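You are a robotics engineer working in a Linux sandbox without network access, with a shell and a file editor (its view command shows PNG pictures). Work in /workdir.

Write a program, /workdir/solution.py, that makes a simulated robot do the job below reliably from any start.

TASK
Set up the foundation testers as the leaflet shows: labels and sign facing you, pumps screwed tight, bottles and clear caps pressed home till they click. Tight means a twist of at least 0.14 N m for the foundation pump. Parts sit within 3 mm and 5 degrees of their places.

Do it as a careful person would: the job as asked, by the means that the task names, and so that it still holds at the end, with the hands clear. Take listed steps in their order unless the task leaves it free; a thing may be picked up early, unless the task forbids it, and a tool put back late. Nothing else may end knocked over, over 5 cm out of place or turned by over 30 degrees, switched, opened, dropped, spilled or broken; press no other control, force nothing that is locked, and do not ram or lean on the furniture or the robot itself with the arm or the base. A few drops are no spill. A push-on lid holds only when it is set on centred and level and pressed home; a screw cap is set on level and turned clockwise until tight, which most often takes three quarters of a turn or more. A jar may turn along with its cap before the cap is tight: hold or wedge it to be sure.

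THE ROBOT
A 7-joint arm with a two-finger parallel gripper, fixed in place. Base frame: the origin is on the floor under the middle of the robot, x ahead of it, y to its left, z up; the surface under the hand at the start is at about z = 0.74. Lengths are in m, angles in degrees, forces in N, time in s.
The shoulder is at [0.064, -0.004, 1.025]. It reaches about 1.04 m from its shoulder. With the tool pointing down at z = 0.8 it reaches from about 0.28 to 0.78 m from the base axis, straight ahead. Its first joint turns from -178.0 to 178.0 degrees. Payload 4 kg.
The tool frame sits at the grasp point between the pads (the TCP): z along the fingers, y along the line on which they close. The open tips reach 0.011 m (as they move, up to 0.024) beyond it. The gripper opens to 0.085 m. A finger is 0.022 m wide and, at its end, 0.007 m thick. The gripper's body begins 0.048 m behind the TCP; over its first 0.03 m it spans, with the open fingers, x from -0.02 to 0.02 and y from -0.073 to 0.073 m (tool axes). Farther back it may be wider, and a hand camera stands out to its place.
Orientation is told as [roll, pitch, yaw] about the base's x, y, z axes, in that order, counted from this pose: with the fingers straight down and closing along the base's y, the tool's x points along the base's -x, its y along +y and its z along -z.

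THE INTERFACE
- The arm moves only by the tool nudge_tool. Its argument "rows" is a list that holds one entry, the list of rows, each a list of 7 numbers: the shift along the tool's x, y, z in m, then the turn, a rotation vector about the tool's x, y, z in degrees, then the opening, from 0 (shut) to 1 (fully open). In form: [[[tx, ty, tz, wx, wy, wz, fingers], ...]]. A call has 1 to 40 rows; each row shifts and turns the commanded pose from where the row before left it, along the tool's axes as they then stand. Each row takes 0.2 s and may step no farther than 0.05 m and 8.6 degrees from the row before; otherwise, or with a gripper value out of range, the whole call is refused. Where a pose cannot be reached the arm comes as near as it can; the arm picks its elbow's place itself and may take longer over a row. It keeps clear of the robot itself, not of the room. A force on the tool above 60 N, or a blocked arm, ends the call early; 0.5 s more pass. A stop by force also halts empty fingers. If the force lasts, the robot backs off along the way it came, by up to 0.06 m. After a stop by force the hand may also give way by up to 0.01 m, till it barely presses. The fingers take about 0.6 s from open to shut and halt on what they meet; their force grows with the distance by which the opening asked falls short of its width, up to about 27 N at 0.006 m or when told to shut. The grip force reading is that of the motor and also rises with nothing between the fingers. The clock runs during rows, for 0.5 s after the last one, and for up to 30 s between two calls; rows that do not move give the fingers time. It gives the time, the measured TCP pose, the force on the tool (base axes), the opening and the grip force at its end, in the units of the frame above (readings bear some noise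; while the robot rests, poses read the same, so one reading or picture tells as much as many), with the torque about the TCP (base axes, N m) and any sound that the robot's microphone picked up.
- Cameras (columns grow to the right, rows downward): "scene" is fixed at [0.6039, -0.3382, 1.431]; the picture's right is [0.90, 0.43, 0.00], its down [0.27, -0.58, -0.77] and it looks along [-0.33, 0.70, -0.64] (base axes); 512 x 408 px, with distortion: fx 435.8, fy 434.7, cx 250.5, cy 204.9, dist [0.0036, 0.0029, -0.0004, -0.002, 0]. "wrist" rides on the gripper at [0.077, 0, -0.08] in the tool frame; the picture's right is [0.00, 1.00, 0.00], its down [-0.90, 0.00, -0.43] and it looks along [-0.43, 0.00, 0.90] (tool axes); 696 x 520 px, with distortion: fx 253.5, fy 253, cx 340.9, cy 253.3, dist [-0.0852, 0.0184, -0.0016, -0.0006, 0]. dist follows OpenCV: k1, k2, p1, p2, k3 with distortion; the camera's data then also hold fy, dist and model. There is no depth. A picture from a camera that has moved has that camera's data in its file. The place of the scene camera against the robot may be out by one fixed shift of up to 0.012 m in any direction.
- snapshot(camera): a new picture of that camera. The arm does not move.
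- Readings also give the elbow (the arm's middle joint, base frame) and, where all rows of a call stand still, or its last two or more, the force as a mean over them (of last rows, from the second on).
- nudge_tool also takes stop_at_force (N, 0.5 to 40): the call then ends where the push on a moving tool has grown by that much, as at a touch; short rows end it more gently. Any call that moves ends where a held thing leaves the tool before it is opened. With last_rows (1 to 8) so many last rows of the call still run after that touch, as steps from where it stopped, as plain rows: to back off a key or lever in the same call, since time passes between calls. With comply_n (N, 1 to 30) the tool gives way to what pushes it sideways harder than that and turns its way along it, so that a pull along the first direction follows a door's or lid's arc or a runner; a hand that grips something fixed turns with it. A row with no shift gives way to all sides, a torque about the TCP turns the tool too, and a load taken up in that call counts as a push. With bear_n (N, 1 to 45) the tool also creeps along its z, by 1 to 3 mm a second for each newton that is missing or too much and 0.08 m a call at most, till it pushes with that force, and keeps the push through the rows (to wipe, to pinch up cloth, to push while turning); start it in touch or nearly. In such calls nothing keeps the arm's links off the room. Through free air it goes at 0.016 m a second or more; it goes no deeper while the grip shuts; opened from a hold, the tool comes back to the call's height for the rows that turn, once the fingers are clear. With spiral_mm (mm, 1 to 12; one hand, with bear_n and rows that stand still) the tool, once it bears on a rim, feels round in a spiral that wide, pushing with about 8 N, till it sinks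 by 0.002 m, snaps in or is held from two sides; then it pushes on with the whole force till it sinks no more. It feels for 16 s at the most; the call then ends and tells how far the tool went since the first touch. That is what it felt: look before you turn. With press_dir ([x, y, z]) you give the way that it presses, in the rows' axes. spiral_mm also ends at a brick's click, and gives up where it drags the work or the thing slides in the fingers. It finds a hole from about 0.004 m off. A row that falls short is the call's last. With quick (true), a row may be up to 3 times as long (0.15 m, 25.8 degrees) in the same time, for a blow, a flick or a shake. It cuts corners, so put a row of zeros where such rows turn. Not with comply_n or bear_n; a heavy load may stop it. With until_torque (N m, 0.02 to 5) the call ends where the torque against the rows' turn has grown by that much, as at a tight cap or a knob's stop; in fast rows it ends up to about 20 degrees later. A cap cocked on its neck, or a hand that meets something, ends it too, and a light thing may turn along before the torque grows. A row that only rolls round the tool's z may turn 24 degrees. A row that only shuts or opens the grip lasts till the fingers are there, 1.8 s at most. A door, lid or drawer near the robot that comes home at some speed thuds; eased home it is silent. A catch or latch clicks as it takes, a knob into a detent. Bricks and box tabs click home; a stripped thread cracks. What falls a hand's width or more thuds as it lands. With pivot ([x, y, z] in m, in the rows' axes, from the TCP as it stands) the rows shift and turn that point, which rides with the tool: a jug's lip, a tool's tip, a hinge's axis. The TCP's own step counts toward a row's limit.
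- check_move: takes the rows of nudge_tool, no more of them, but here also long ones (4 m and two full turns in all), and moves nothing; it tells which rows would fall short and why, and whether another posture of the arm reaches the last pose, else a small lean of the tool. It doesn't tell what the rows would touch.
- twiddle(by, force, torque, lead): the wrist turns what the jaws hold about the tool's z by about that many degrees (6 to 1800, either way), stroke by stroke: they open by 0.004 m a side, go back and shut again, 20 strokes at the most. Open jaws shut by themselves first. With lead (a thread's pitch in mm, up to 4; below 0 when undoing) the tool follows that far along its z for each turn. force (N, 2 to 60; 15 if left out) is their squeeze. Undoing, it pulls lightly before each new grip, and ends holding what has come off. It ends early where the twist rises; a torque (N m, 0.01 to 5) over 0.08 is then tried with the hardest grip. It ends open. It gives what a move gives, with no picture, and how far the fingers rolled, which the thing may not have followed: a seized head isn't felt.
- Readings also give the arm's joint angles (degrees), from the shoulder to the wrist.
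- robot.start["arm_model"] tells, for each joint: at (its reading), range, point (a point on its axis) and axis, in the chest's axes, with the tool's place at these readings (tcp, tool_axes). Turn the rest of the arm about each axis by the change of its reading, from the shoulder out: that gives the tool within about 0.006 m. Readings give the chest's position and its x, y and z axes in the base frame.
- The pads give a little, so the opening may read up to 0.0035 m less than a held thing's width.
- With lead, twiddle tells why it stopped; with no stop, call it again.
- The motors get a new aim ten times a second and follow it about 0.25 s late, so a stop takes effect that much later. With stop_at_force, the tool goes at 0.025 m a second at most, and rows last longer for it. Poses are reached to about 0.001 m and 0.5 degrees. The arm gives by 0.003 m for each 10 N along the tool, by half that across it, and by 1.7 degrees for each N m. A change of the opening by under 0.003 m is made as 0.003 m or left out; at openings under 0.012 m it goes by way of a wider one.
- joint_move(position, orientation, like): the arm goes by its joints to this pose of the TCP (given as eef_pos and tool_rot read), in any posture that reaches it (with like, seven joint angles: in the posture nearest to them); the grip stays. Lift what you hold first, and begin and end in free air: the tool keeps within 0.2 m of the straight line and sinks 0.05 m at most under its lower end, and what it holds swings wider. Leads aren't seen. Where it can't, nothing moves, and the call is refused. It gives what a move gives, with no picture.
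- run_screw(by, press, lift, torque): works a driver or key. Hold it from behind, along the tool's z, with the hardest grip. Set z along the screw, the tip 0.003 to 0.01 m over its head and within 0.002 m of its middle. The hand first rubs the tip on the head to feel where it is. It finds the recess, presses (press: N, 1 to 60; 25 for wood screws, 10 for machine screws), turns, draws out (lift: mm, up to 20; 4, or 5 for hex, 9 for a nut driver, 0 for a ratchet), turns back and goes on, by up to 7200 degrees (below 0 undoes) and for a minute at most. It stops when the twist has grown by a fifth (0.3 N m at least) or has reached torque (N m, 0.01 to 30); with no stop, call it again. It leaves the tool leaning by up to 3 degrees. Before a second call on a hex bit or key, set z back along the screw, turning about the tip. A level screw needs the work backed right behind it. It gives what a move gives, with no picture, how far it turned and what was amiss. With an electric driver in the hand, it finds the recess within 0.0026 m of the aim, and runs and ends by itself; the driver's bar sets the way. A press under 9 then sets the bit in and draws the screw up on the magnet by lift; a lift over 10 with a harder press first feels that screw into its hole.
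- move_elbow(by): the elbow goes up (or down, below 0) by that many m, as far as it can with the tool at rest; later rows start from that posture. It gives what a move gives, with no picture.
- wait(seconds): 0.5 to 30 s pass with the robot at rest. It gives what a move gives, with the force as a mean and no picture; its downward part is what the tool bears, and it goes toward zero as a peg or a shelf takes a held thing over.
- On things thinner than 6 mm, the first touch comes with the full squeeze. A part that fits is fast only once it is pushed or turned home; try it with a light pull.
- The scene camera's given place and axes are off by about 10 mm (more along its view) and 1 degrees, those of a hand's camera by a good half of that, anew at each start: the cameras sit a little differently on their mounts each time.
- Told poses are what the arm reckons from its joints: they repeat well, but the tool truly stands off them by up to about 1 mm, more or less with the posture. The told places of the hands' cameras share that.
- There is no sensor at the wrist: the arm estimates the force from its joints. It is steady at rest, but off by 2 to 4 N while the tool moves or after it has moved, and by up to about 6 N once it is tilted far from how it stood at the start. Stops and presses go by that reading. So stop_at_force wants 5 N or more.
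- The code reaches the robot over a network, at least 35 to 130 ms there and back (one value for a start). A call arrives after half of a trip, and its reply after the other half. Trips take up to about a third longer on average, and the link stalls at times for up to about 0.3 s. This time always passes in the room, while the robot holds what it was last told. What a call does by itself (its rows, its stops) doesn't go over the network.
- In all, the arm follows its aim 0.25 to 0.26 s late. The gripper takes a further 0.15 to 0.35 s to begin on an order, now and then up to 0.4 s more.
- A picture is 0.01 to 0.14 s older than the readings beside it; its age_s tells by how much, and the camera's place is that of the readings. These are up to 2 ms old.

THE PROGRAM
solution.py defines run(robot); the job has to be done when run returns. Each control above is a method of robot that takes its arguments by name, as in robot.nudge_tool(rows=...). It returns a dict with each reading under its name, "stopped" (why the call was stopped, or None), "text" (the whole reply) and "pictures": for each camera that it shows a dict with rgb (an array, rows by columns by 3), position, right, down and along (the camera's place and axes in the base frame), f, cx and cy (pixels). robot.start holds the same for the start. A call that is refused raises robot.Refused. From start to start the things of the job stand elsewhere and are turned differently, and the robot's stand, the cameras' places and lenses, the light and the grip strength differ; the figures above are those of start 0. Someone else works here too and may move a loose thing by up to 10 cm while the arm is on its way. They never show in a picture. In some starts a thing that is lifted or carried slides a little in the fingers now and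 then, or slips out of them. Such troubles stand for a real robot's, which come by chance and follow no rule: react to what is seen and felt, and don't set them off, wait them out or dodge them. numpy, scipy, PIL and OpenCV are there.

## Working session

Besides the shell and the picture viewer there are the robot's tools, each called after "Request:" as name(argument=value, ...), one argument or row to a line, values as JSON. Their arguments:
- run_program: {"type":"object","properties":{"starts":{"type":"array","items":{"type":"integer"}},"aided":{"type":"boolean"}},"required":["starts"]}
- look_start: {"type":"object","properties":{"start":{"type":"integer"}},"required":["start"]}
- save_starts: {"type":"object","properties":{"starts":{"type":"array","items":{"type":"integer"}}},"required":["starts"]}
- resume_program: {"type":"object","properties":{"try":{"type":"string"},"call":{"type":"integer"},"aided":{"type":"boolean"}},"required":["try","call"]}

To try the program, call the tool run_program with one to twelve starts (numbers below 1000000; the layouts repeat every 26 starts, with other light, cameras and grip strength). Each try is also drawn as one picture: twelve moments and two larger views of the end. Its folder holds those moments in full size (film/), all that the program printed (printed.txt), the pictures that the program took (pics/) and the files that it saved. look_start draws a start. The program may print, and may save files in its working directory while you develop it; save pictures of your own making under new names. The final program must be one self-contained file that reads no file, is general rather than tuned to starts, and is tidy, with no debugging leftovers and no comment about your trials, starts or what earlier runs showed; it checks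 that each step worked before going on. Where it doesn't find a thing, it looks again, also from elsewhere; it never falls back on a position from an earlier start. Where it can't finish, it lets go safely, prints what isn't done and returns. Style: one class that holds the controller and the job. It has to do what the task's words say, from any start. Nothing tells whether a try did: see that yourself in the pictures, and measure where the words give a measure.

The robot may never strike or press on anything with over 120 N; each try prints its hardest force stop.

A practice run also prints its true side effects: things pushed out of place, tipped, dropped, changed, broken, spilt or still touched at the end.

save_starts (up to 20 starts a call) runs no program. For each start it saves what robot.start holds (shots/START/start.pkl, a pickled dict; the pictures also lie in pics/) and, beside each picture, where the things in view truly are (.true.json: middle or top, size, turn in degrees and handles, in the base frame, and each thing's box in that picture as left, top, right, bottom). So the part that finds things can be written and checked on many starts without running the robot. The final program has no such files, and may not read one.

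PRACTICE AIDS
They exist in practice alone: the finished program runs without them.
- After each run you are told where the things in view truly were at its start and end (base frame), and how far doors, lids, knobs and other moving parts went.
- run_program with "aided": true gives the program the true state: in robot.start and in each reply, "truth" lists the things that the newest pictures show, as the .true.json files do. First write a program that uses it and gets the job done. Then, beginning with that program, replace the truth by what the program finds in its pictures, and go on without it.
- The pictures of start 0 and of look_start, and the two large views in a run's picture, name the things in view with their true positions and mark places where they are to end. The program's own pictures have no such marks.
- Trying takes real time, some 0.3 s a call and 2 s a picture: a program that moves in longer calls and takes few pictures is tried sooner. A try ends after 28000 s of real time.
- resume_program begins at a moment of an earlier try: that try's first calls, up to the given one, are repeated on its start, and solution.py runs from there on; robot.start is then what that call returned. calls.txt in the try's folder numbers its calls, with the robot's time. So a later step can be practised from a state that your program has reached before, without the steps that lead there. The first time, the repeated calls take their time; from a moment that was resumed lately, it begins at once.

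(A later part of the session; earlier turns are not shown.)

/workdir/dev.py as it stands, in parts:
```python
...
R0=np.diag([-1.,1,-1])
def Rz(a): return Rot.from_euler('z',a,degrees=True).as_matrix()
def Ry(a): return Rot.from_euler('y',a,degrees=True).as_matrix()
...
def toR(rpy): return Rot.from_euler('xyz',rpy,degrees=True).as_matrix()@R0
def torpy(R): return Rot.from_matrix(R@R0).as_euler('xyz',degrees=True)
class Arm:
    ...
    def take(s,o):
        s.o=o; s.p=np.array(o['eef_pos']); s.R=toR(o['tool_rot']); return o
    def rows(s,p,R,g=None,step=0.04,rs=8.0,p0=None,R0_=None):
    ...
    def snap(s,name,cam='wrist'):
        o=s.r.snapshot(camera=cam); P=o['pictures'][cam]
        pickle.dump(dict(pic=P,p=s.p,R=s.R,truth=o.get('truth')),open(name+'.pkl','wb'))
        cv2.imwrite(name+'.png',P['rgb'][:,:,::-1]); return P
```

View /workdir/v/a.png

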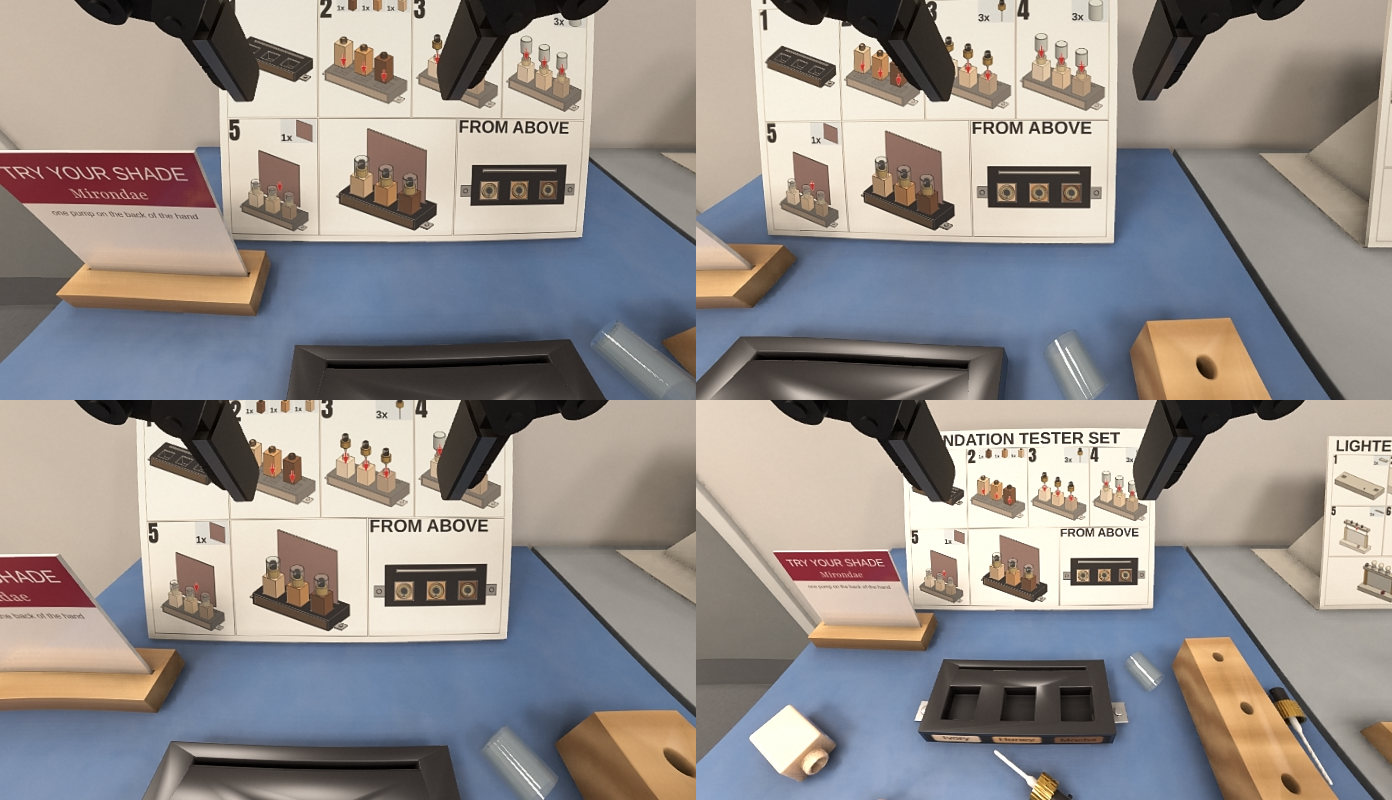

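View /workdir/v/b.png

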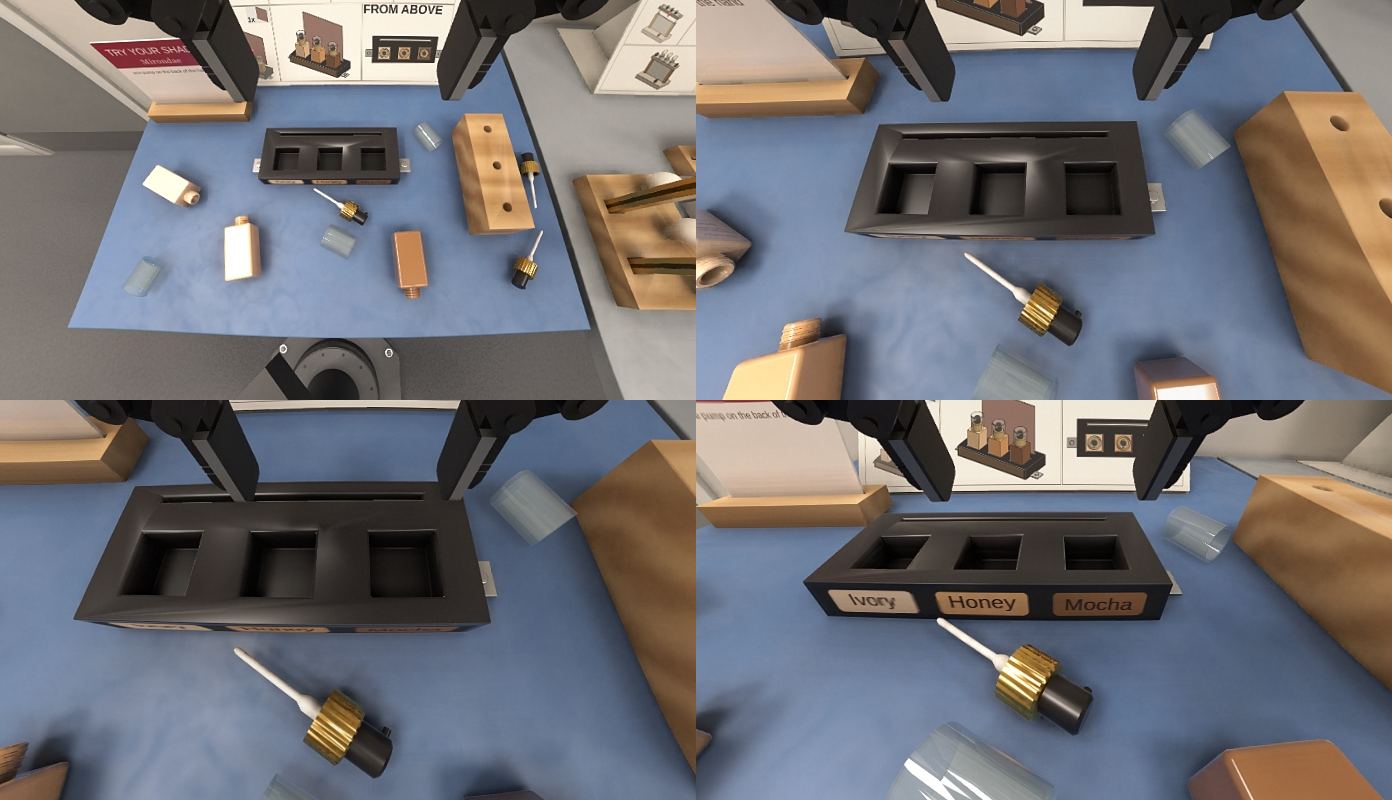

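```bash
cd /workdir && python3 -c "
import cv2,numpy as np
d='runs/004_start0/'
L=[cv2.resize(cv2.rotate(cv2.imread(d+n+'.png')[70:330,190:490],cv2.ROTATE_180),None,fx=1.6,fy=1.6,interpolation=cv2.INTER_CUBIC) for n in ('n2','n3','n4','n5','n6','n8')]
cv2.imwrite('v/a.png',np.vstack([np.hstack(L[:3]),np.hstack(L[3:])]))
"
python3 -c "
import pickle,json,numpy as np
for s in range(26):
    T={}
    for c in ('scene','wrist'):
        for t in json.load(open(f'shots/{s}/pics/000_{c}.true.json'))['things']:
            T[(t['name'],tuple(t['centre']))]=t
    r=[t for t in T.values() if t['name']=='pump rack']
    q=[t for t in T.values() if t['name']=='sign rest']
    if not r or not q: print(s,[(t['name'],t['centre'],t['yaw']) for t in r+q]);continue
    r=r[0];q=q[0]
    a=np.radians(r['yaw']+90); R=np.array([[np.cos(a),np.sin(a)],[-np.sin(a),np.cos(a)]])
    o=np.array(r['centre'][:2])
    f=lambda t:np.round(R@(np.array(t['centre'][:2])-o),3).tolist()
    print(s,r['centre'],r['yaw'],'rest',f(q),q['yaw']-r['yaw'],'robot',np.round(R@(-o),3).tolist(),[ (t['name'][:4],f(t),t['yaw']-r['yaw']) for t in T.values() if t['name'] in ('leaflet','bulb and post rack')], sorted(set(t['tilt'] for t in T.values())))
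"
```

```text
0 [0.552, 0.17, 0.771] -45.0 rest [0.134, 0.475] 0.0 robot [-0.511, 0.27] [('leaf', [0.283, 0.235], 0.0)] [0, 1, 90]
1 [('sign rest', [0.543, 0.005, 0.753], -89.0)]
2 [('pump rack', [0.693, 0.099, 0.771], -45.0)]
3 [('sign rest', [0.487, 0.482, 0.753], -42.0)]
4 [('sign rest', [0.344, 0.553, 0.753], -47.0)]
5 []
6 [('pump rack', [0.693, 0.17, 0.771], -45.0)]
7 [('sign rest', [0.417, 0.566, 0.753], -45.0)]
8 [('sign rest', [0.346, 0.566, 0.753], -45.0)]
9 [('sign rest', [0.476, 0.475, 0.753], -71.0)]
10 []
11 []
12 [('sign rest', [0.346, 0.566, 0.753], -45.0)]
13 [('pump rack', [0.587, 0.134, 0.771], -45.0)]
14 [('pump rack', [0.587, 0.134, 0.771], -45.0)]
15 [('pump rack', [0.658, 0.064, 0.771], -45.0)]
16 [('pump rack', [0.46, -0.47, 0.771], -90.0)]
17 [('pump rack', [0.658, 0.134, 0.771], -45.0)]
18 [('pump rack', [0.46, -0.42, 0.771], -90.0)]
19 [0.587, 0.134, 0.771] -45.0 rest [0.144, 0.456] -4.0 robot [-0.51, 0.32] [('leaf', [0.288, 0.221], 0.0)] [0, 1, 90]
20 [0.46, -0.42, 0.771] -90.0 rest [0.126, 0.471] 1.0 robot [-0.46, 0.42] [('leaf', [0.275, 0.271], 0.0)] [0, 1, 90]
21 [('sign rest', [0.404, 0.59, 0.753], -45.0)]
22 [('sign rest', [0.335, 0.41, 0.753], -74.0)]
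23 [('sign rest', [0.417, 0.634, 0.753], -46.0)]
24 [('sign rest', [0.417, 0.636, 0.753], -45.0)]
25 []
```

View /workdir/v/a.png

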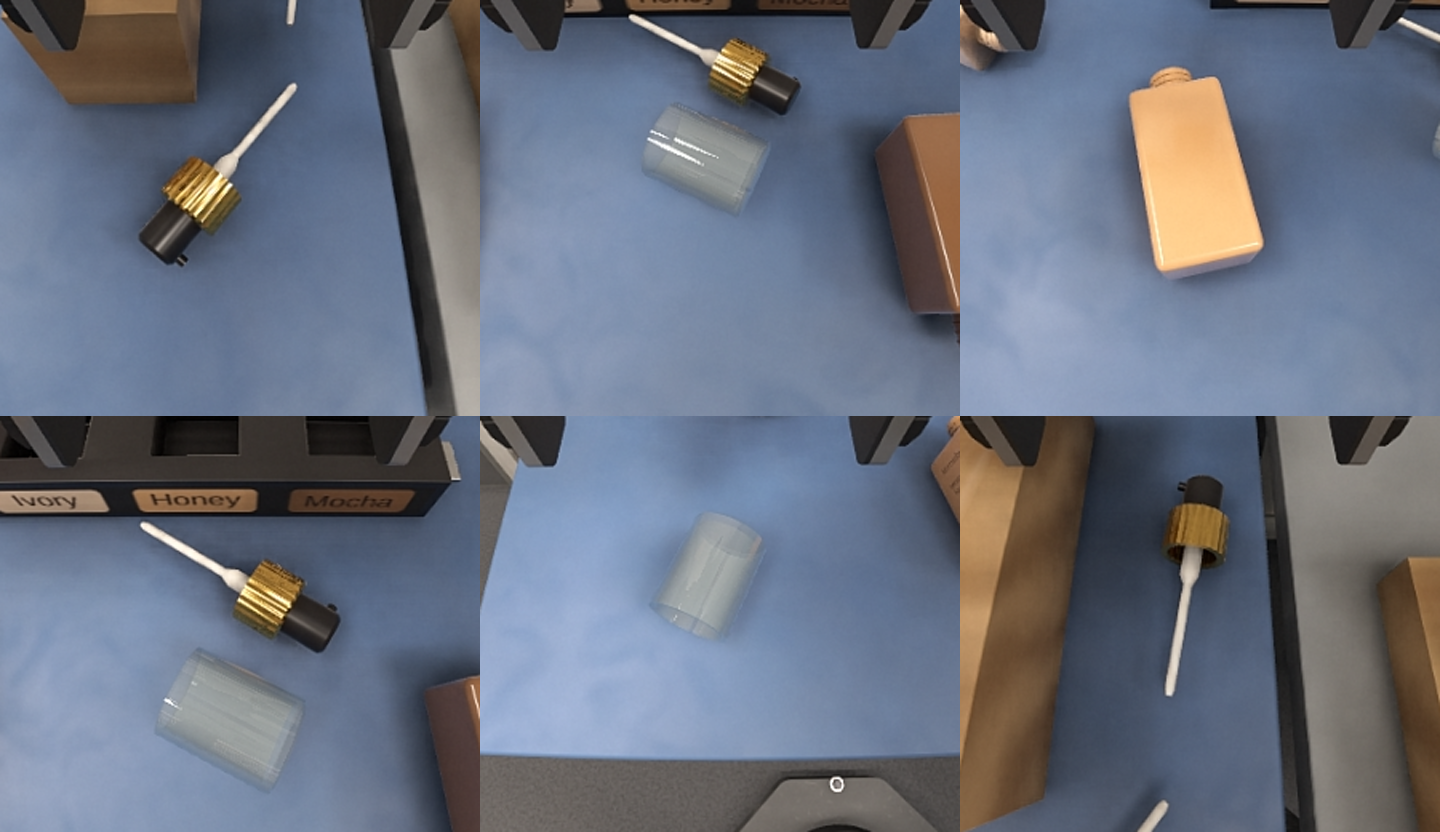

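```bash
cd /workdir && cat >> dev.py <<'E'
class Kin:
    def __init__(s,start):
        m=start['arm_model']; s.at=np.array(m['at']); s.lim=np.array(m['range'])
        C=np.array(start['chest axes']).T; c=np.array(start['chest position'])
        s.pt=np.array(m['point'])@C.T+c; s.ax=np.array(m['axis'])@C.T; s.ax/=np.linalg.norm(s.ax,axis=1)[:,None]
        s.tcp=C@np.array(m['tcp'])+c; s.tR=toR(start['tool_rot'])
    def fk(s,q):
        q=np.atleast_2d(q); n=len(q); R=np.tile(np.eye(3),(n,1,1)); t=np.zeros((n,3)); P=[];A=[]
        for j in range(7):
            P.append(R@s.pt[j]+t); A.append(R@s.ax[j])
            D=Rot.from_rotvec(np.radians(q[:,j]-s.at[j])[:,None]*s.ax[j]).as_matrix()
            t=t+(R@(s.pt[j]-D@s.pt[j])[...,None])[...,0]; R=R@D
        return R@s.tcp+t,R@s.tR,np.stack(P,1),np.stack(A,1)
    def ik(s,p,R,q3s=(0,),margin=12):
        az=np.degrees(np.arctan2(p[1],p[0]-0.06))
        q=np.array([[az,30,a,85,b,c,d] for a in q3s for b,c in ((0,60),(90,40),(-90,40),(90,-40),(-90,-40)) for d in (-120,0,120)],float)
        for i in range(25):
            pp,RR,P,A=s.fk(q)
            e=np.hstack([p-pp,0.3*Rot.from_matrix(R@RR.transpose(0,2,1)).as_rotvec()])
            J=np.concatenate([np.cross(A,pp[:,None]-P),0.3*A],2).transpose(0,2,1); J[:,:,2]=0
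            d=(J.transpose(0,2,1)@np.linalg.solve(J@J.transpose(0,2,1)+1e-4*np.eye(6),e[...,None]))[...,0]
            d*=np.minimum(1,0.5/(np.abs(d).max(1)+1e-9))[:,None]
            q=(q+np.degrees(d)+180)%360-180
        ok=(np.linalg.norm(e,axis=1)<1e-3)&(q>s.lim[:,0]+margin).all(1)&(q<s.lim[:,1]-margin).all(1)
        q=q[ok]; _,i=np.unique(np.round(q/3),axis=0,return_index=True); return q[i]
def jm(a,k,p,R,q3s=(0,-20,20,-40,40)):
    Q=k.ik(np.array(p),R,q3s)
    if not len(Q): print('no ik',p); return None
    c=np.abs(Q[:,2])+0.5*np.abs(Q[:,4])+0.05*np.abs(Q-a.o['joint angles']).sum(1); q=Q[c.argmin()]
    try: o=a.take(a.r.joint_move(position=[float(x) for x in p],orientation=[float(x) for x in torpy(R)],like=[float(x) for x in q]))
    except a.r.Refused as e: print('refused',e); return None
    print('jm err',np.round((a.p-p)*1000,1),np.round(Rot.from_matrix(a.R@R.T).as_rotvec(degrees=True),1),np.round(q,0),o['joint angles'],o['t'],o['stopped'])
    return o
E
cat > explore2.py <<'E'
def run(robot):
    a=Arm(robot); k=Kin(robot.start)
    T={t['name']:t for t in robot.start['truth']}
    rack=T['pump rack']; yaw=rack['yaw']+90
    S=Rz(yaw); O=np.array(rack['centre']); O[2]=0.74
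    W=lambda x,y,z:O+S@np.array([x,y,z])
    o=jm(a,k,W(-0.05,0.2,0.25),S@Rz(180)@R0); print(o['text'])
    def raw(rows,**kw):
        o=a.take(robot.nudge_tool(rows=[rows],**kw)); print(rows[0],len(rows),o['eef_pos'],o['tool_rot'],o['contact_force'],o['t'],o['width'])
    raw([[0,0,0,0,0,0,1]]); raw([[0,0,0,0,0,0,1]])
    raw([[0,0,0.04,0,0,0,1]]*2)
    for i in range(3): raw([[0,0,0,0,0,0,1]])
    for i in range(4): raw([[0.0003,0,0,0,0,0,1]])
    for i in range(2): raw([[-0.001,0,0,0,0,0,1]])
    raw([[0,0,-0.04,0,0,0,1]]*2+[[0,0,0,0,0,0,1]]*3)
    raw([[0,0,0,0,0,0,1]])
    i=0
    for (x,y,z,w,t) in [(-0.05,0.2,0.25,180,0),(-0.05,0.2,0.15,180,0),(0,0.15,0.15,120,0),(0,0.15,0.2,90,0),(0.05,0.17,0.15,45,0),(0.03,0.2,0.25,30,-10),(0.0,0.25,0.2,-45,0),(0.0,0.25,0.12,-90,0),(0.0,0.2,0.15,-135,0),(-0.03,0.2,0.12,180,30),(-0.03,0.2,0.15,140,45),(-0.03,0.05,0.2,180,0),(-0.03,0.05,0.2,90,0),(-0.03,0.35,0.2,-90,0),(0,0.2,0.12,-30,-30)]:
        if jm(a,k,W(x,y,z),S@Rz(w)@Ry(t)@R0): a.snap('c%d'%i)
        if i in (3,7,9): a.snap('s%d'%i,'scene')
        i+=1
    print(a.o['text'])
E
cat dev.py explore2.py > solution.py
```

```text
(no output)
```

Request:
run_program(
  starts=[0],
  aided=true,
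)

```text
start 0: the program ran to its end; ended at 84 s after 46 calls; force stops 0; side effects: none; picture: runs/005_start0/film.png
truly, at the start (base frame, m): tester sign middle [0.312, 0.602, 0.824], turned -45.0 degrees; square ivory bottle middle [0.203, 0.49, 0.758], turned -69.0 degrees; foundation pump middle [0.501, 0.054, 0.753], turned -84.0 degrees; clear pump cap middle [0.331, 0.258, 0.756], turned 110.0 degrees; square honey bottle middle [0.232, 0.346, 0.758], turned 57.0 degrees; foundation pump middle [0.367, 0.296, 0.753], turned 13.0 degrees; clear pump cap middle [0.108, 0.41, 0.756], turned -159.0 degrees; square mocha bottle middle [0.376, 0.172, 0.758], turned -132.0 degrees; foundation pump middle [0.605, 0.109, 0.753], turned -54.0 degrees; clear pump cap middle [0.545, 0.274, 0.756], turned -104.0 degrees; pump rack middle [0.552, 0.17, 0.771], turned -45.0 degrees; leaflet middle [0.586, 0.536, 0.873], turned -45.0 degrees; sign rest middle [0.311, 0.601, 0.753], turned -45.0 degrees; grooved post middle [0.646, -0.001, 0.834], turned -45.0 degrees
truly, at the end (base frame, m): tester sign middle [0.312, 0.602, 0.824], turned -45.0 degrees; square ivory bottle middle [0.203, 0.49, 0.758], turned -69.0 degrees; foundation pump middle [0.501, 0.054, 0.753], turned -84.0 degrees; clear pump cap middle [0.331, 0.258, 0.756], turned 110.0 degrees; square honey bottle middle [0.232, 0.346, 0.758], turned 57.0 degrees; foundation pump middle [0.367, 0.296, 0.753], turned 13.0 degrees; clear pump cap middle [0.108, 0.41, 0.756], turned -159.0 degrees; square mocha bottle middle [0.376, 0.172, 0.758], turned -132.0 degrees; foundation pump middle [0.605, 0.109, 0.753], turned -54.0 degrees; clear pump cap middle [0.545, 0.274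, 0.756], turned -104.0 degrees; pump rack middle [0.552, 0.17, 0.771], turned -45.0 degrees; leaflet middle [0.586, 0.536, 0.873], turned -45.0 degrees; sign rest middle [0.311, 0.601, 0.753], turned -45.0 degrees; grooved post middle [0.646, -0.001, 0.834], turned -45.0 degrees; grooved post middle [0.589, -0.057, 0.834], turned -45.0 degrees; bulb and post rack middle [0.643, -0.054, 0.755], turned -45.0 degrees
[-0.001, 0, 0, 0, 0, 0, 1] 1 [0.3746, 0.275, 0.9098] [-0.2, -0.1, -135.0] [0.0, 0.7, 0.8] 16.5 0.0852
[0, 0, -0.04, 0, 0, 0, 1] 5 [0.3747, 0.2756, 0.9901] [-0.1, 0.0, -135.0] [0.1, 0.6, -0.6] 18.0 0.0852
[0, 0, 0, 0, 0, 0, 1] 1 [0.3747, 0.2756, 0.9899] [-0.2, -0.1, -135.0] [0.2, 0.7, -0.5] 18.8 0.0852
jm err [0.5 0.1 0.1] [ 0.1  0.2 -0. ] [41. 18.  0. 95.  0. 66.  4.] [39.6, 18.2, -1.8, 95.2, 0.4, 66.7, 3.6] 19.5 None
jm err [-0.3 -0.1 -0.5] [ 0.1  0.2 -0. ] [ 41.  25.   0. 105.   0.  49.   4.] [40.9, 25.6, -0.1, 105.2, -0.2, 49.4, 4.1] 21.2 None
jm err [ 0.1 -0.1  0.2] [-0.1  0.1 -0.2] [ 35.  31.   0.  94.   0.  54. -50.] [35.8, 31.6, 0.6, 94.2, -0.4, 54.4, -50.2] 24.8 None
jm err [0.3 0.2 0.5] [ 0.2 -0.2  0.1] [ 35.  28.   0.  90.   0.  62. -80.] [35.9, 27.7, 0.8, 90.3, -0.5, 61.8, -79.9] 27.1 None
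jm err [ 0.2 -0.5  0. ] [-0.1  0.1  0.2] [  38.   37.    0.   84.   -0.   59. -128.] [40.1, 36.8, 2.7, 84.2, -1.9, 59.1, -126.8] 30.4 None
jm err [-0.3  0.3  0. ] [-0.  -0.1 -0.1] [  38.   23.    0.   89.   -7.   60. -140.] [39.4, 22.7, 1.9, 89.3, -7.8, 60.2, -139.4] 31.9 None
jm err [-0.   0.1  0.5] [-0.   0.3  0. ] [ 48.  27.   0.  91.  -0.  62. 132.] [47.1, 27.3, -0.6, 91.0, 0.1, 61.9, 132.4] 46.3 None
jm err [0.1 0.1 0. ] [-0.1 -0.1 -0.1] [48. 33.  0. 98. -0. 49. 87.] [48.6, 33.4, 1.4, 97.6, -0.8, 49.0, 88.0] 49.4 None
jm err [-0.1 -0.  -0.1] [ 0.  0. -0.] [41. 31.  0. 96.  0. 54. 49.] [40.9, 30.8, -0.9, 95.6, 0.6, 53.5, 48.0] 52.3 None
no ik [0.38936544 0.29020815 0.86      ]
jm err [-0.6 -0.1  0. ] [-0.1  0.1  0.2] [ 38.  33. -40. 133. -84. -60.  32.] [39.6, 31.5, -37.1, 133.0, -84.1, -57.7, 31.8] 59.0 None
jm err [0.3 0.4 0.1] [0.1 0.1 0. ] [23. 28.  0. 90.  0. 62. 22.] [23.2, 27.7, 0.7, 90.3, -0.5, 62.1, 22.6] 65.9 None
jm err [-0.   0.4 -0.1] [ 0.1 -0.1 -0.1] [ 23.  28.   0.  90.   0.  62. -68.] [23.0, 27.6, 0.5, 90.6, -0.3, 61.7, -67.5] 71.2 None
jm err [-0.2 -0.4  0. ] [-0.1 -0.3  0.1] [60. 26.  0. 94. -0. 60. 75.] [60.1, 25.5, -0.7, 94.1, 0.7, 60.4, 74.0] 79.2 None
jm err [-0.2 -0.7  0.3] [ 0.  -0.1  0.1] [ 53.  26.   0. 125.  76.  19.  71.] [54.3, 25.9, 1.4, 125.0, 75.6, 17.9, 70.8] 83.8 None
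t: 83.8
eef_pos: [0.4104, 0.3107, 0.8603]
tool_rot: [0.0, -30.1, 15.1]
contact_force: [-0.1, 1.1, -0.8]
wrist_torque: [0.07, 0.15, 0.02]
width: 0.0852
gripper_force: 0.1
joint angles: [54.3, 25.9, 1.4, 125.0, 75.6, 17.9, 70.8]
elbow: [0.172, 0.1459, 1.4032]
chest position: [0.0001, -0.0, 1.0249]
chest axes: [[1.0, 0.0, 0.0], [0.0, 1.0, 0.0], [0.0, 0.0, 1.0]]
```

```bash
cd /workdir && d=$(ls -d runs/*_start0 | tail -1); echo $d; head -c 5200 $d/printed.txt
```

```text
runs/005_start0
jm err [0.1 0.1 0.3] [ 0.1  0.2 -0. ] [41. 18.  0. 95.  0. 66.  4.] [40.2, 18.2, -1.0, 95.2, 0.2, 66.7, 3.8] 7.3 None
t: 7.3
eef_pos: [0.3753, 0.2762, 0.9903]
tool_rot: [-0.2, -0.1, -135.0]
contact_force: [-0.5, 1.9, -0.2]
wrist_torque: [-0.1, -0.06, 0.09]
width: 0.0852
gripper_force: 0.2
joint angles: [40.2, 18.2, -1.0, 95.2, 0.2, 66.7, 3.8]
elbow: [0.1639, 0.0808, 1.425]
chest position: [0.0001, -0.0, 1.0249]
chest axes: [[1.0, 0.0, 0.0], [0.0, 1.0, 0.0], [0.0, 0.0, 1.0]]
[0, 0, 0, 0, 0, 0, 1] 1 [0.3753, 0.2761, 0.9904] [-0.2, -0.1, -135.0] [-0.5, 1.9, -0.1] 8.1 0.0852
[0, 0, 0, 0, 0, 0, 1] 1 [0.3753, 0.2761, 0.9904] [-0.2, -0.1, -135.0] [-0.6, 1.9, -0.1] 8.8 0.0852
[0, 0, 0.04, 0, 0, 0, 1] 2 [0.3752, 0.2764, 0.9097] [-0.1, -0.2, -135.0] [0.2, 1.2, 0.2] 9.8 0.0852
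[0, 0, 0, 0, 0, 0, 1] 1 [0.3752, 0.2764, 0.9097] [-0.2, -0.1, -135.0] [0.3, 1.3, 0.9] 10.5 0.0852
[0, 0, 0, 0, 0, 0, 1] 1 [0.3753, 0.2764, 0.9098] [-0.1, -0.1, -135.0] [0.3, 1.2, 0.8] 11.2 0.0852
[0, 0, 0, 0, 0, 0, 1] 1 [0.3753, 0.2764, 0.9098] [-0.1, -0.1, -135.0] [0.4, 1.2, 0.9] 12.0 0.0852
[0.0003, 0, 0, 0, 0, 0, 1] 1 [0.3753, 0.2764, 0.9098] [-0.1, -0.1, -135.0] [0.3, 1.3, 0.9] 12.7 0.0852
[0.0003, 0, 0, 0, 0, 0, 1] 1 [0.3753, 0.2764, 0.9098] [-0.2, -0.1, -135.0] [0.5, 1.4, 0.9] 13.5 0.0852
[0.0003, 0, 0, 0, 0, 0, 1] 1 [0.3753, 0.2764, 0.9098] [-0.1, -0.1, -135.0] [0.2, 1.3, 0.9] 14.2 0.0852
[0.0003, 0, 0, 0, 0, 0, 1] 1 [0.3763, 0.277, 0.9098] [-0.1, -0.1, -135.0] [-0.1, 1.4, 0.4] 15.0 0.0852
[-0.001, 0, 0, 0, 0, 0, 1] 1 [0.3753, 0.2765, 0.9099] [-0.1, -0.1, -135.0] [0.2, 0.8, 0.3] 15.7 0.0852
[-0.001, 0, 0, 0, 0, 0, 1] 1 [0.3746, 0.275, 0.9098] [-0.2, -0.1, -135.0] [0.0, 0.7, 0.8] 16.5 0.0852
[0, 0, -0.04, 0, 0, 0, 1] 5 [0.3747, 0.2756, 0.9901] [-0.1, 0.0, -135.0] [0.1, 0.6, -0.6] 18.0 0.0852
[0, 0, 0, 0, 0, 0, 1] 1 [0.3747, 0.2756, 0.9899] [-0.2, -0.1, -135.0] [0.2, 0.7, -0.5] 18.8 0.0852
jm err [0.5 0.1 0.1] [ 0.1  0.2 -0. ] [41. 18.  0. 95.  0. 66.  4.] [39.6, 18.2, -1.8, 95.2, 0.4, 66.7, 3.6] 19.5 None
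jm err [-0.3 -0.1 -0.5] [ 0.1  0.2 -0. ] [ 41.  25.   0. 105.   0.  49.   4.] [40.9, 25.6, -0.1, 105.2, -0.2, 49.4, 4.1] 21.2 None
jm err [ 0.1 -0.1  0.2] [-0.1  0.1 -0.2] [ 35.  31.   0.  94.   0.  54. -50.] [35.8, 31.6, 0.6, 94.2, -0.4, 54.4, -50.2] 24.8 None
jm err [0.3 0.2 0.5] [ 0.2 -0.2  0.1] [ 35.  28.   0.  90.   0.  62. -80.] [35.9, 27.7, 0.8, 90.3, -0.5, 61.8, -79.9] 27.1 None
jm err [ 0.2 -0.5  0. ] [-0.1  0.1  0.2] [  38.   37.    0.   84.   -0.   59. -128.] [40.1, 36.8, 2.7, 84.2, -1.9, 59.1, -126.8] 30.4 None
jm err [-0.3  0.3  0. ] [-0.  -0.1 -0.1] [  38.   23.    0.   89.   -7.   60. -140.] [39.4, 22.7, 1.9, 89.3, -7.8, 60.2, -139.4] 31.9 None
jm err [-0.   0.1  0.5] [-0.   0.3  0. ] [ 48.  27.   0.  91.  -0.  62. 132.] [47.1, 27.3, -0.6, 91.0, 0.1, 61.9, 132.4] 46.3 None
jm err [0.1 0.1 0. ] [-0.1 -0.1 -0.1] [48. 33.  0. 98. -0. 49. 87.] [48.6, 33.4, 1.4, 97.6, -0.8, 49.0, 88.0] 49.4 None
jm err [-0.1 -0.  -0.1] [ 0.  0. -0.] [41. 31.  0. 96.  0. 54. 49.] [40.9, 30.8, -0.9, 95.6, 0.6, 53.5, 48.0] 52.3 None
no ik [0.38936544 0.29020815 0.86      ]
jm err [-0.6 -0.1  0. ] [-0.1  0.1  0.2] [ 38.  33. -40. 133. -84. -60.  32.] [39.6, 31.5, -37.1, 133.0, -84.1, -57.7, 31.8] 59.0 None
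jm err [0.3 0.4 0.1] [0.1 0.1 0. ] [23. 28.  0. 90.  0. 62. 22.] [23.2, 27.7, 0.7, 90.3, -0.5, 62.1, 22.6] 65.9 None
jm err [-0.   0.4 -0.1] [ 0.1 -0.1 -0.1] [ 23.  28.   0.  90.   0.  62. -68.] [23.0, 27.6, 0.5, 90.6, -0.3, 61.7, -67.5] 71.2 None
jm err [-0.2 -0.4  0. ] [-0.1 -0.3  0.1] [60. 26.  0. 94. -0. 60. 75.] [60.1, 25.5, -0.7, 94.1, 0.7, 60.4, 74.0] 79.2 None
jm err [-0.2 -0.7  0.3] [ 0.  -0.1  0.1] [ 53.  26.   0. 125.  76.  19.  71.] [54.3, 25.9, 1.4, 125.0, 75.6, 17.9, 70.8] 83.8 None
t: 83.8
eef_pos: [0.4104, 0.3107, 0.8603]
tool_rot: [0.0, -30.1, 15.1]
contact_force: [-0.1, 1.1, -0.8]
wrist_torque: [0.07, 0.15, 0.02]
width: 0.0852
gripper_force: 0.1
joint angles: [54.3, 25.9, 1.4, 125.0, 75.6, 17.9, 70.8]
elbow: [0.172, 0.1459, 1.4032]
chest position: [0.0001, -0.0, 1.0249]
chest axes: [[1.0, 0.0, 0.0], [0.0, 1.0, 0.0], [0.0, 0.0, 1.0]]
```

```bash
cd /workdir && cat > cam.py <<'E'
import numpy as np, cv2, pickle, glob
from scipy.spatial.transform import Rotation as Rot
from scipy.optimize import least_squares
class Cam:
    def __init__(s,P,corr=np.zeros(6)):
        s.rgb=P['rgb']; s.K=np.array([[P['f'],0,P['cx']],[0,P['fy'],P['cy']],[0,0,1]]); s.d=np.array(P['dist'],float)
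        A=np.array([P['right'],P['down'],P['along']],float).T
        u,_,v=np.linalg.svd(A); s.R0=u@v; s.c0=np.array(P['position'],float); s.set(corr)
    def set(s,corr):
        s.R=s.R0@Rot.from_rotvec(corr[3:]).as_matrix(); s.c=s.c0+s.R0@corr[:3]; return s
    def proj(s,X):
        Y=(np.asarray(X)-s.c)@s.R; x=Y[...,0]/Y[...,2]; y=Y[...,1]/Y[...,2]; r=x*x+y*y; k1,k2,p1,p2,k3=s.d
        g=1+r*(k1+r*(k2+r*k3))
        return np.stack([s.K[0,0]*(x*g+2*p1*x*y+p2*(r+2*x*x))+s.K[0,2],s.K[1,1]*(y*g+p1*(r+2*y*y)+2*p2*x*y)+s.K[1,2]],-1)
    def norm(s,uv): return cv2.undistortPointsIter(np.asarray(uv,float).reshape(-1,1,2),s.K,s.d,None,None,(3,30,1e-9)).reshape(-1,2)
    def ray(s,uv):
        n=s.norm(uv); r=np.c_[n,np.ones(len(n))]@s.R.T; return r/np.linalg.norm(r,axis=1)[:,None]
    def onz(s,uv,z):
        r=s.ray(uv); return s.c+r*((z-s.c[2])/r[:,2])[:,None]
E
cat > ba.py <<'E'
from cam import *
F=sorted(glob.glob('runs/005_start0/c*.pkl'))+[f for f in sorted(glob.glob('runs/004_start0/*.pkl'))]
C=[Cam(pickle.load(open(f,'rb'))['pic']) for f in F]
sift=cv2.SIFT_create(contrastThreshold=0.02)
mask=np.full((520,696),255,np.uint8); mask[290:,170:270]=0; mask[290:,430:530]=0; mask[360:]=0
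KD=[sift.detectAndCompute(cv2.cvtColor(c.rgb,cv2.COLOR_RGB2GRAY),mask) for c in C]
M=[]
for i in range(len(C)):
    for j in range(i):
        if np.linalg.norm(C[i].c-C[j].c)<0.04: continue
        m=cv2.BFMatcher().knnMatch(KD[i][1],KD[j][1],k=2)
        m=[a for a,b in m if a.distance<0.75*b.distance]
        if len(m)<5: continue
        a=C[i].norm([KD[i][0][x.queryIdx].pt for x in m]); b=C[j].norm([KD[j][0][x.trainIdx].pt for x in m])
        M.append((i,j,np.c_[a,np.ones(len(a))],np.c_[b,np.ones(len(a))]))
def res(x):
    for c in C: c.set(x)
    o=[]
    for i,j,a,b in M:
        ra=a@C[i].R.T; rb=b@C[j].R.T; t=C[j].c-C[i].c
        na=np.cross(t,ra); nb=np.cross(t,rb)
        o.append(253*(na*rb).sum(1)/np.sqrt((na**2).sum(1)+(nb**2).sum(1)))
    return np.concatenate(o)
x=np.zeros(6)
for sc in (3,1,0.5):
    r=least_squares(res,x,loss='cauchy',f_scale=sc,x_scale=[1e-3]*3+[3e-3]*3); x=r.x
    e=res(x); print(np.round(x[:3]*1000,2),np.round(np.degrees(x[3:]),2),len(e),(abs(e)<1).sum(),np.median(abs(e)))
np.save('corr0.npy',x)
D=pickle.load(open(F[0],'rb'))
for f in F[:30:3]:
    D=pickle.load(open(f,'rb')); c=Cam(D['pic']); print(np.round(D['R'].T@(c.c-D['p']),4), np.round((D['R'].T@c.R)[:,2],4))
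E
python3 ba.py
python3 -c "
import cv2,numpy as np
d='runs/005_start0/'
L=[cv2.resize(cv2.imread(d+n+'.png')[:220,150:400],None,fx=2.4,fy=2.4,interpolation=cv2.INTER_CUBIC) for n in ('s3','s7')]
cv2.imwrite('v/a.png',np.hstack(L))
"
```

```text
[-4.29  0.87 -0.41] [-0.51  0.45  0.1 ] 12723 4831 9.827518725988817
[-4.3   1.12 -0.38] [-0.47  0.45  0.14] 12723 4820 9.876476650389337
[-4.3   1.16 -0.39] [-0.46  0.45  0.15] 12723 4817 9.924252515968204
[ 0.0765 -0.0006 -0.0799] [-4.297e-01  6.000e-04  9.030e-01]
[ 0.0768 -0.0004 -0.0795] [-4.309e-01 -6.000e-04  9.024e-01]
[ 0.0771  0.0004 -0.0799] [-4.297e-01  1.000e-04  9.030e-01]
[ 0.0766  0.0006 -0.0796] [-4.311e-01 -2.000e-04  9.023e-01]
[ 0.0774 -0.0003 -0.0799] [-4.298e-01 -1.000e-04  9.029e-01]
[ 0.0775  0.0003 -0.0801] [-4.298e-01 -3.000e-04  9.029e-01]
[ 0.0772  0.0007 -0.0797] [-4.311e-01 -2.000e-04  9.023e-01]
[ 0.0773  0.0006 -0.08  ] [-0.4302  0.001   0.9027]
[ 0.0771  0.0006 -0.0798] [-4.305e-01  1.000e-04  9.026e-01]
[ 0.077   0.0002 -0.0795] [-4.311e-01  9.000e-04  9.023e-01]
```

View /workdir/v/a.png

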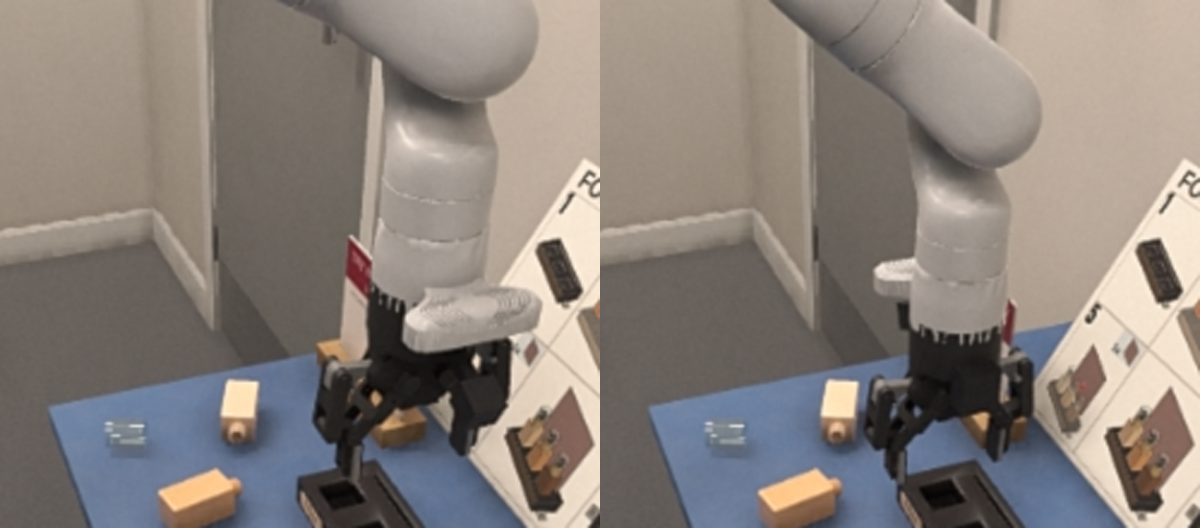

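```bash
cd /workdir && cat > ortho.py <<'E'
from cam import *
corr=np.load('corr0.npy')
a=np.radians(45); S=np.array([[np.cos(a),-np.sin(a),0],[np.sin(a),np.cos(a),0],[0,0,1]]); O=np.array([0.5518,0.1697,0.74])
def load(n):
    f=glob.glob('runs/00[45]_start0/%s.pkl'%n)[0]; return Cam(pickle.load(open(f,'rb'))['pic'],corr)
def ortho(c,xr,yr,z,res):
    X,Y=np.meshgrid(np.arange(xr[1],xr[0],-res),np.arange(yr[1],yr[0],-res),indexing='ij')
    P=np.stack([X,Y,0*X+z],-1)@S.T+O; uv=c.proj(P).astype(np.float32)
    uv[((P-c.c)@c.R)[...,2]<0.02]=-1
    return cv2.remap(c.rgb,uv[...,0],uv[...,1],cv2.INTER_CUBIC)[:,:,::-1].copy()
def grid(im,xr,yr,res,st):
    for x in np.arange(np.ceil(xr[0]/st)*st,xr[1],st):
        r=int(round((xr[1]-x)/res)); cv2.line(im,(0,r),(12,r),(0,255,255),1); cv2.putText(im,'%d'%round(x*1000),(14,r+4),0,0.35,(0,255,255),1)
    for y in np.arange(np.ceil(yr[0]/st)*st,yr[1],st):
        r=int(round((yr[1]-y)/res)); cv2.line(im,(r,0),(r,12),(0,255,255),1); cv2.putText(im,'%d'%round(y*1000),(r-8,22),0,0.35,(0,255,255),1)
    return im
if __name__=='__main__':
    xr=(-0.04,0.09);yr=(0.09,0.36);res=0.0004
    L=[]
    for n in ('tray0','tray1','c1','c2','c7','c8'):
        im=ortho(load(n),xr,yr,0.026,res); im=(255*(im/255.)**0.6).astype(np.uint8); L.append(grid(im,xr,yr,res,0.02))
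    cv2.imwrite('v/a.png',np.vstack([np.hstack(L[i:i+2]) for i in (0,2,4)]))
E
python3 ortho.py
```

```text
(no output)
```

View /workdir/v/a.png

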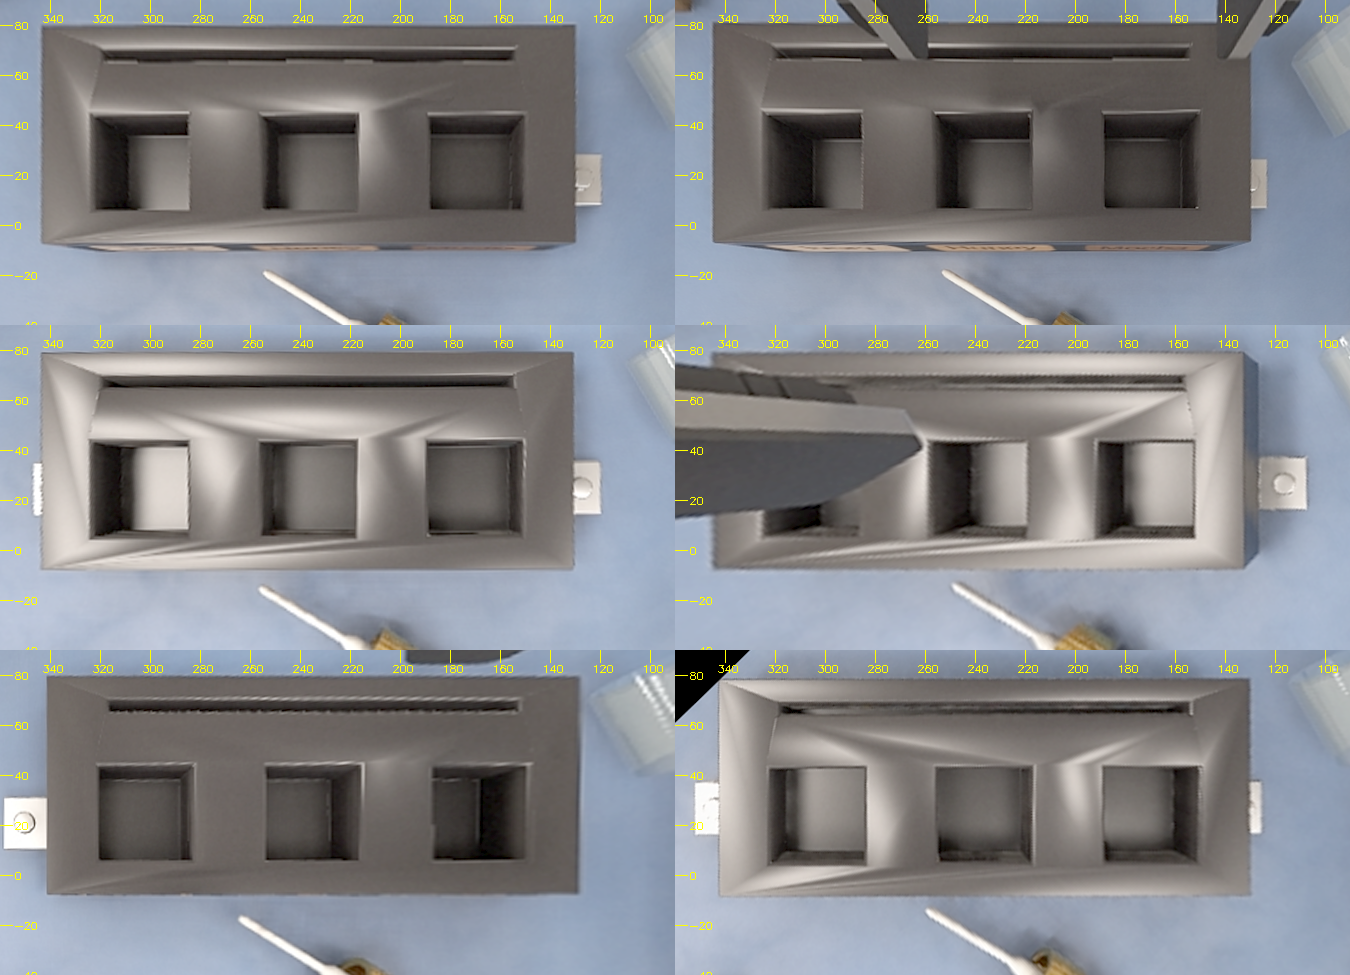

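```bash
cd /workdir && cat > fit0.py <<'E'
from ortho import *
from scipy.ndimage import map_coordinates, gaussian_filter1d
names=['c%d'%i for i in (0,1,2,3,4,5,6,7,8,10,11,12,13,14)]+['tray0','tray1','tray2','over','leaf0']
C=[load(n) for n in names]
for c in C:
    f=c.rgb.astype(np.float32); c.br=f[...,2]-f[...,0]; c.g=f.mean(2)
gm=np.zeros((520,696),bool); gm[290:,170:270]=1; gm[290:,430:530]=1; gm[360:]=1; gm[:6]=1; gm[:,:6]=1; gm[:,-6:]=1
def edges(img,uv,n,r,sign):
    t=np.arange(-r,r+.01,0.25); P=uv[:,None]+t[None,:,None]*n[:,None]
    v=map_coordinates(img,[P[...,1],P[...,0]],order=1,mode='nearest'); g=gaussian_filter1d(v,3,axis=1,order=1)*4
    g=g*sign if sign else abs(g)
    k=g.argmax(1); return uv+t[k][:,None]*n,g.max(1)
def Rz(a): return Rot.from_euler('z',a).as_matrix()
# params: cam6, x,y,yaw, L,W,H, dil
def box_samples(c,x,y,yaw,L,W,H):
    R=Rz(yaw); loc=(c.c-[x,y,0.74])@R; out=[]
    for ax,sg in ((0,1),(0,-1),(1,1),(1,-1)):
        half=(W/2,L/2)[ax]
        if loc[ax]*sg>half-0.003: continue
        for s in np.linspace(-0.95,0.95,40 if ax==0 else 16):
            p=[0,0,1.];p[ax]=sg;p[1-ax]=s; t=[0,0,0];t[1-ax]=1; n=[0,0,0];n[ax]=sg; out.append((p,t,n))
    return [np.array(v,float) for v in zip(*out)]
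def world(p,q): return (p*[q[4]/2,q[3]/2,q[5]])@Rz(q[2]).T+[q[0],q[1],0.74]
def fit(q,x,freecam):
  for r in (5,3,2,2):
    obs=[]
    for c in C:
        c.set(x); p,t,n=box_samples(c,*q[:6]); X=world(p,q); R=Rz(q[2]); uv=c.proj(X)
        tt=c.proj(X+1e-3*t@R.T)-uv; nn=np.c_[-tt[:,1],tt[:,0]]; nn/=np.linalg.norm(nn,axis=1)[:,None]; nn*=np.sign(((c.proj(X+1e-3*n@R.T)-uv)*nn).sum(1))[:,None]
        ok=(uv[:,0]>0)&(uv[:,0]<695)&(uv[:,1]>0)&(uv[:,1]<519); ok[ok]=~gm[uv[ok,1].astype(int),uv[ok,0].astype(int)]
        e,g=edges(c.br,uv,nn,r,1); ok&=g>6; obs.append((p[ok],e[ok],nn[ok]))
    def res(v,split=False):
        o=[((c.set(v[7:] if freecam else x).proj(world(p,v))-e)*n).sum(1)+v[6] for c,(p,e,n) in zip(C,obs)]
        return o if split else np.concatenate(o)
    s=least_squares(res,np.r_[q,x],loss='soft_l1',f_scale=0.4,x_scale=[1e-3,1e-3,1e-2,1e-3,1e-3,1e-3,1]+[1e-3]*3+[3e-3]*3); q=s.x[:7]; x=s.x[7:]
  print(np.round(S.T@(np.r_[q[:2],0.74]-O)*1000,2),np.degrees(q[2]).round(2),np.round(q[3:6]*1000,2),q[6].round(2),np.round(x[:3]*1000,2),np.round(np.degrees(x[3:]),2))
  print([(n,len(o),np.round(np.median(abs(o)),2)) for n,o in zip(names,res(s.x,True))])
  return q,x
c0=O+S@[0.036,0.236,0]
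q=np.r_[c0[:2],np.radians(45),0.21,0.085,0.029,0]
q1,_=fit(q,corr,False); q2,x2=fit(q1,corr,True)
np.save('tray0.npy',np.r_[q2,x2])
# mean profiles across pockets and slot
R=Rz(q2[2]); T=np.r_[q2[:2],0.74]
import matplotlib
E
python3 fit0.py
```

```text
[ 35.59 236.38   0.  ] 45.09 [210.48  86.41  29.28] -0.29 [-4.3   1.16 -0.39] [-0.46  0.45  0.15]
[('c0', 104, np.float64(0.28)), ('c1', 107, np.float64(0.03)), ('c2', 64, np.float64(0.22)), ('c3', 96, np.float64(0.22)), ('c4', 76, np.float64(0.03)), ('c5', 68, np.float64(0.22)), ('c6', 68, np.float64(0.22)), ('c7', 98, np.float64(0.22)), ('c8', 103, np.float64(0.21)), ('c10', 46, np.float64(0.28)), ('c11', 96, np.float64(0.22)), ('c12', 2, np.float64(0.28)), ('c13', 38, np.float64(0.22)), ('c14', 72, np.float64(0.22)), ('tray0', 68, np.float64(0.22)), ('tray1', 47, np.float64(0.03)), ('tray2', 66, np.float64(0.29)), ('over', 64, np.float64(0.22)), ('leaf0', 64, np.float64(0.03))]
[ 35.42 236.41   0.  ] 45.1 [209.36  85.65  29.85] 0.05 [-4.06  1.16 -0.68] [-0.56  0.46  0.1 ]
[('c0', 104, np.float64(0.05)), ('c1', 108, np.float64(0.04)), ('c2', 64, np.float64(0.05)), ('c3', 96, np.float64(0.05)), ('c4', 76, np.float64(0.05)), ('c5', 68, np.float64(0.05)), ('c6', 68, np.float64(0.21)), ('c7', 99, np.float64(0.2)), ('c8', 102, np.float64(0.05)), ('c10', 47, np.float64(0.3)), ('c11', 96, np.float64(0.05)), ('c12', 2, np.float64(0.13)), ('c13', 43, np.float64(0.04)), ('c14', 69, np.float64(0.2)), ('tray0', 68, np.float64(0.2)), ('tray1', 47, np.float64(0.21)), ('tray2', 65, np.float64(0.2)), ('over', 64, np.float64(0.05)), ('leaf0', 64, np.float64(0.2))]Traceback (most recent call last):
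  File "/workdir/fit0.py", line 45, in <module>
    import matplotlib
ModuleNotFoundError: No module named 'matplotlib'
```

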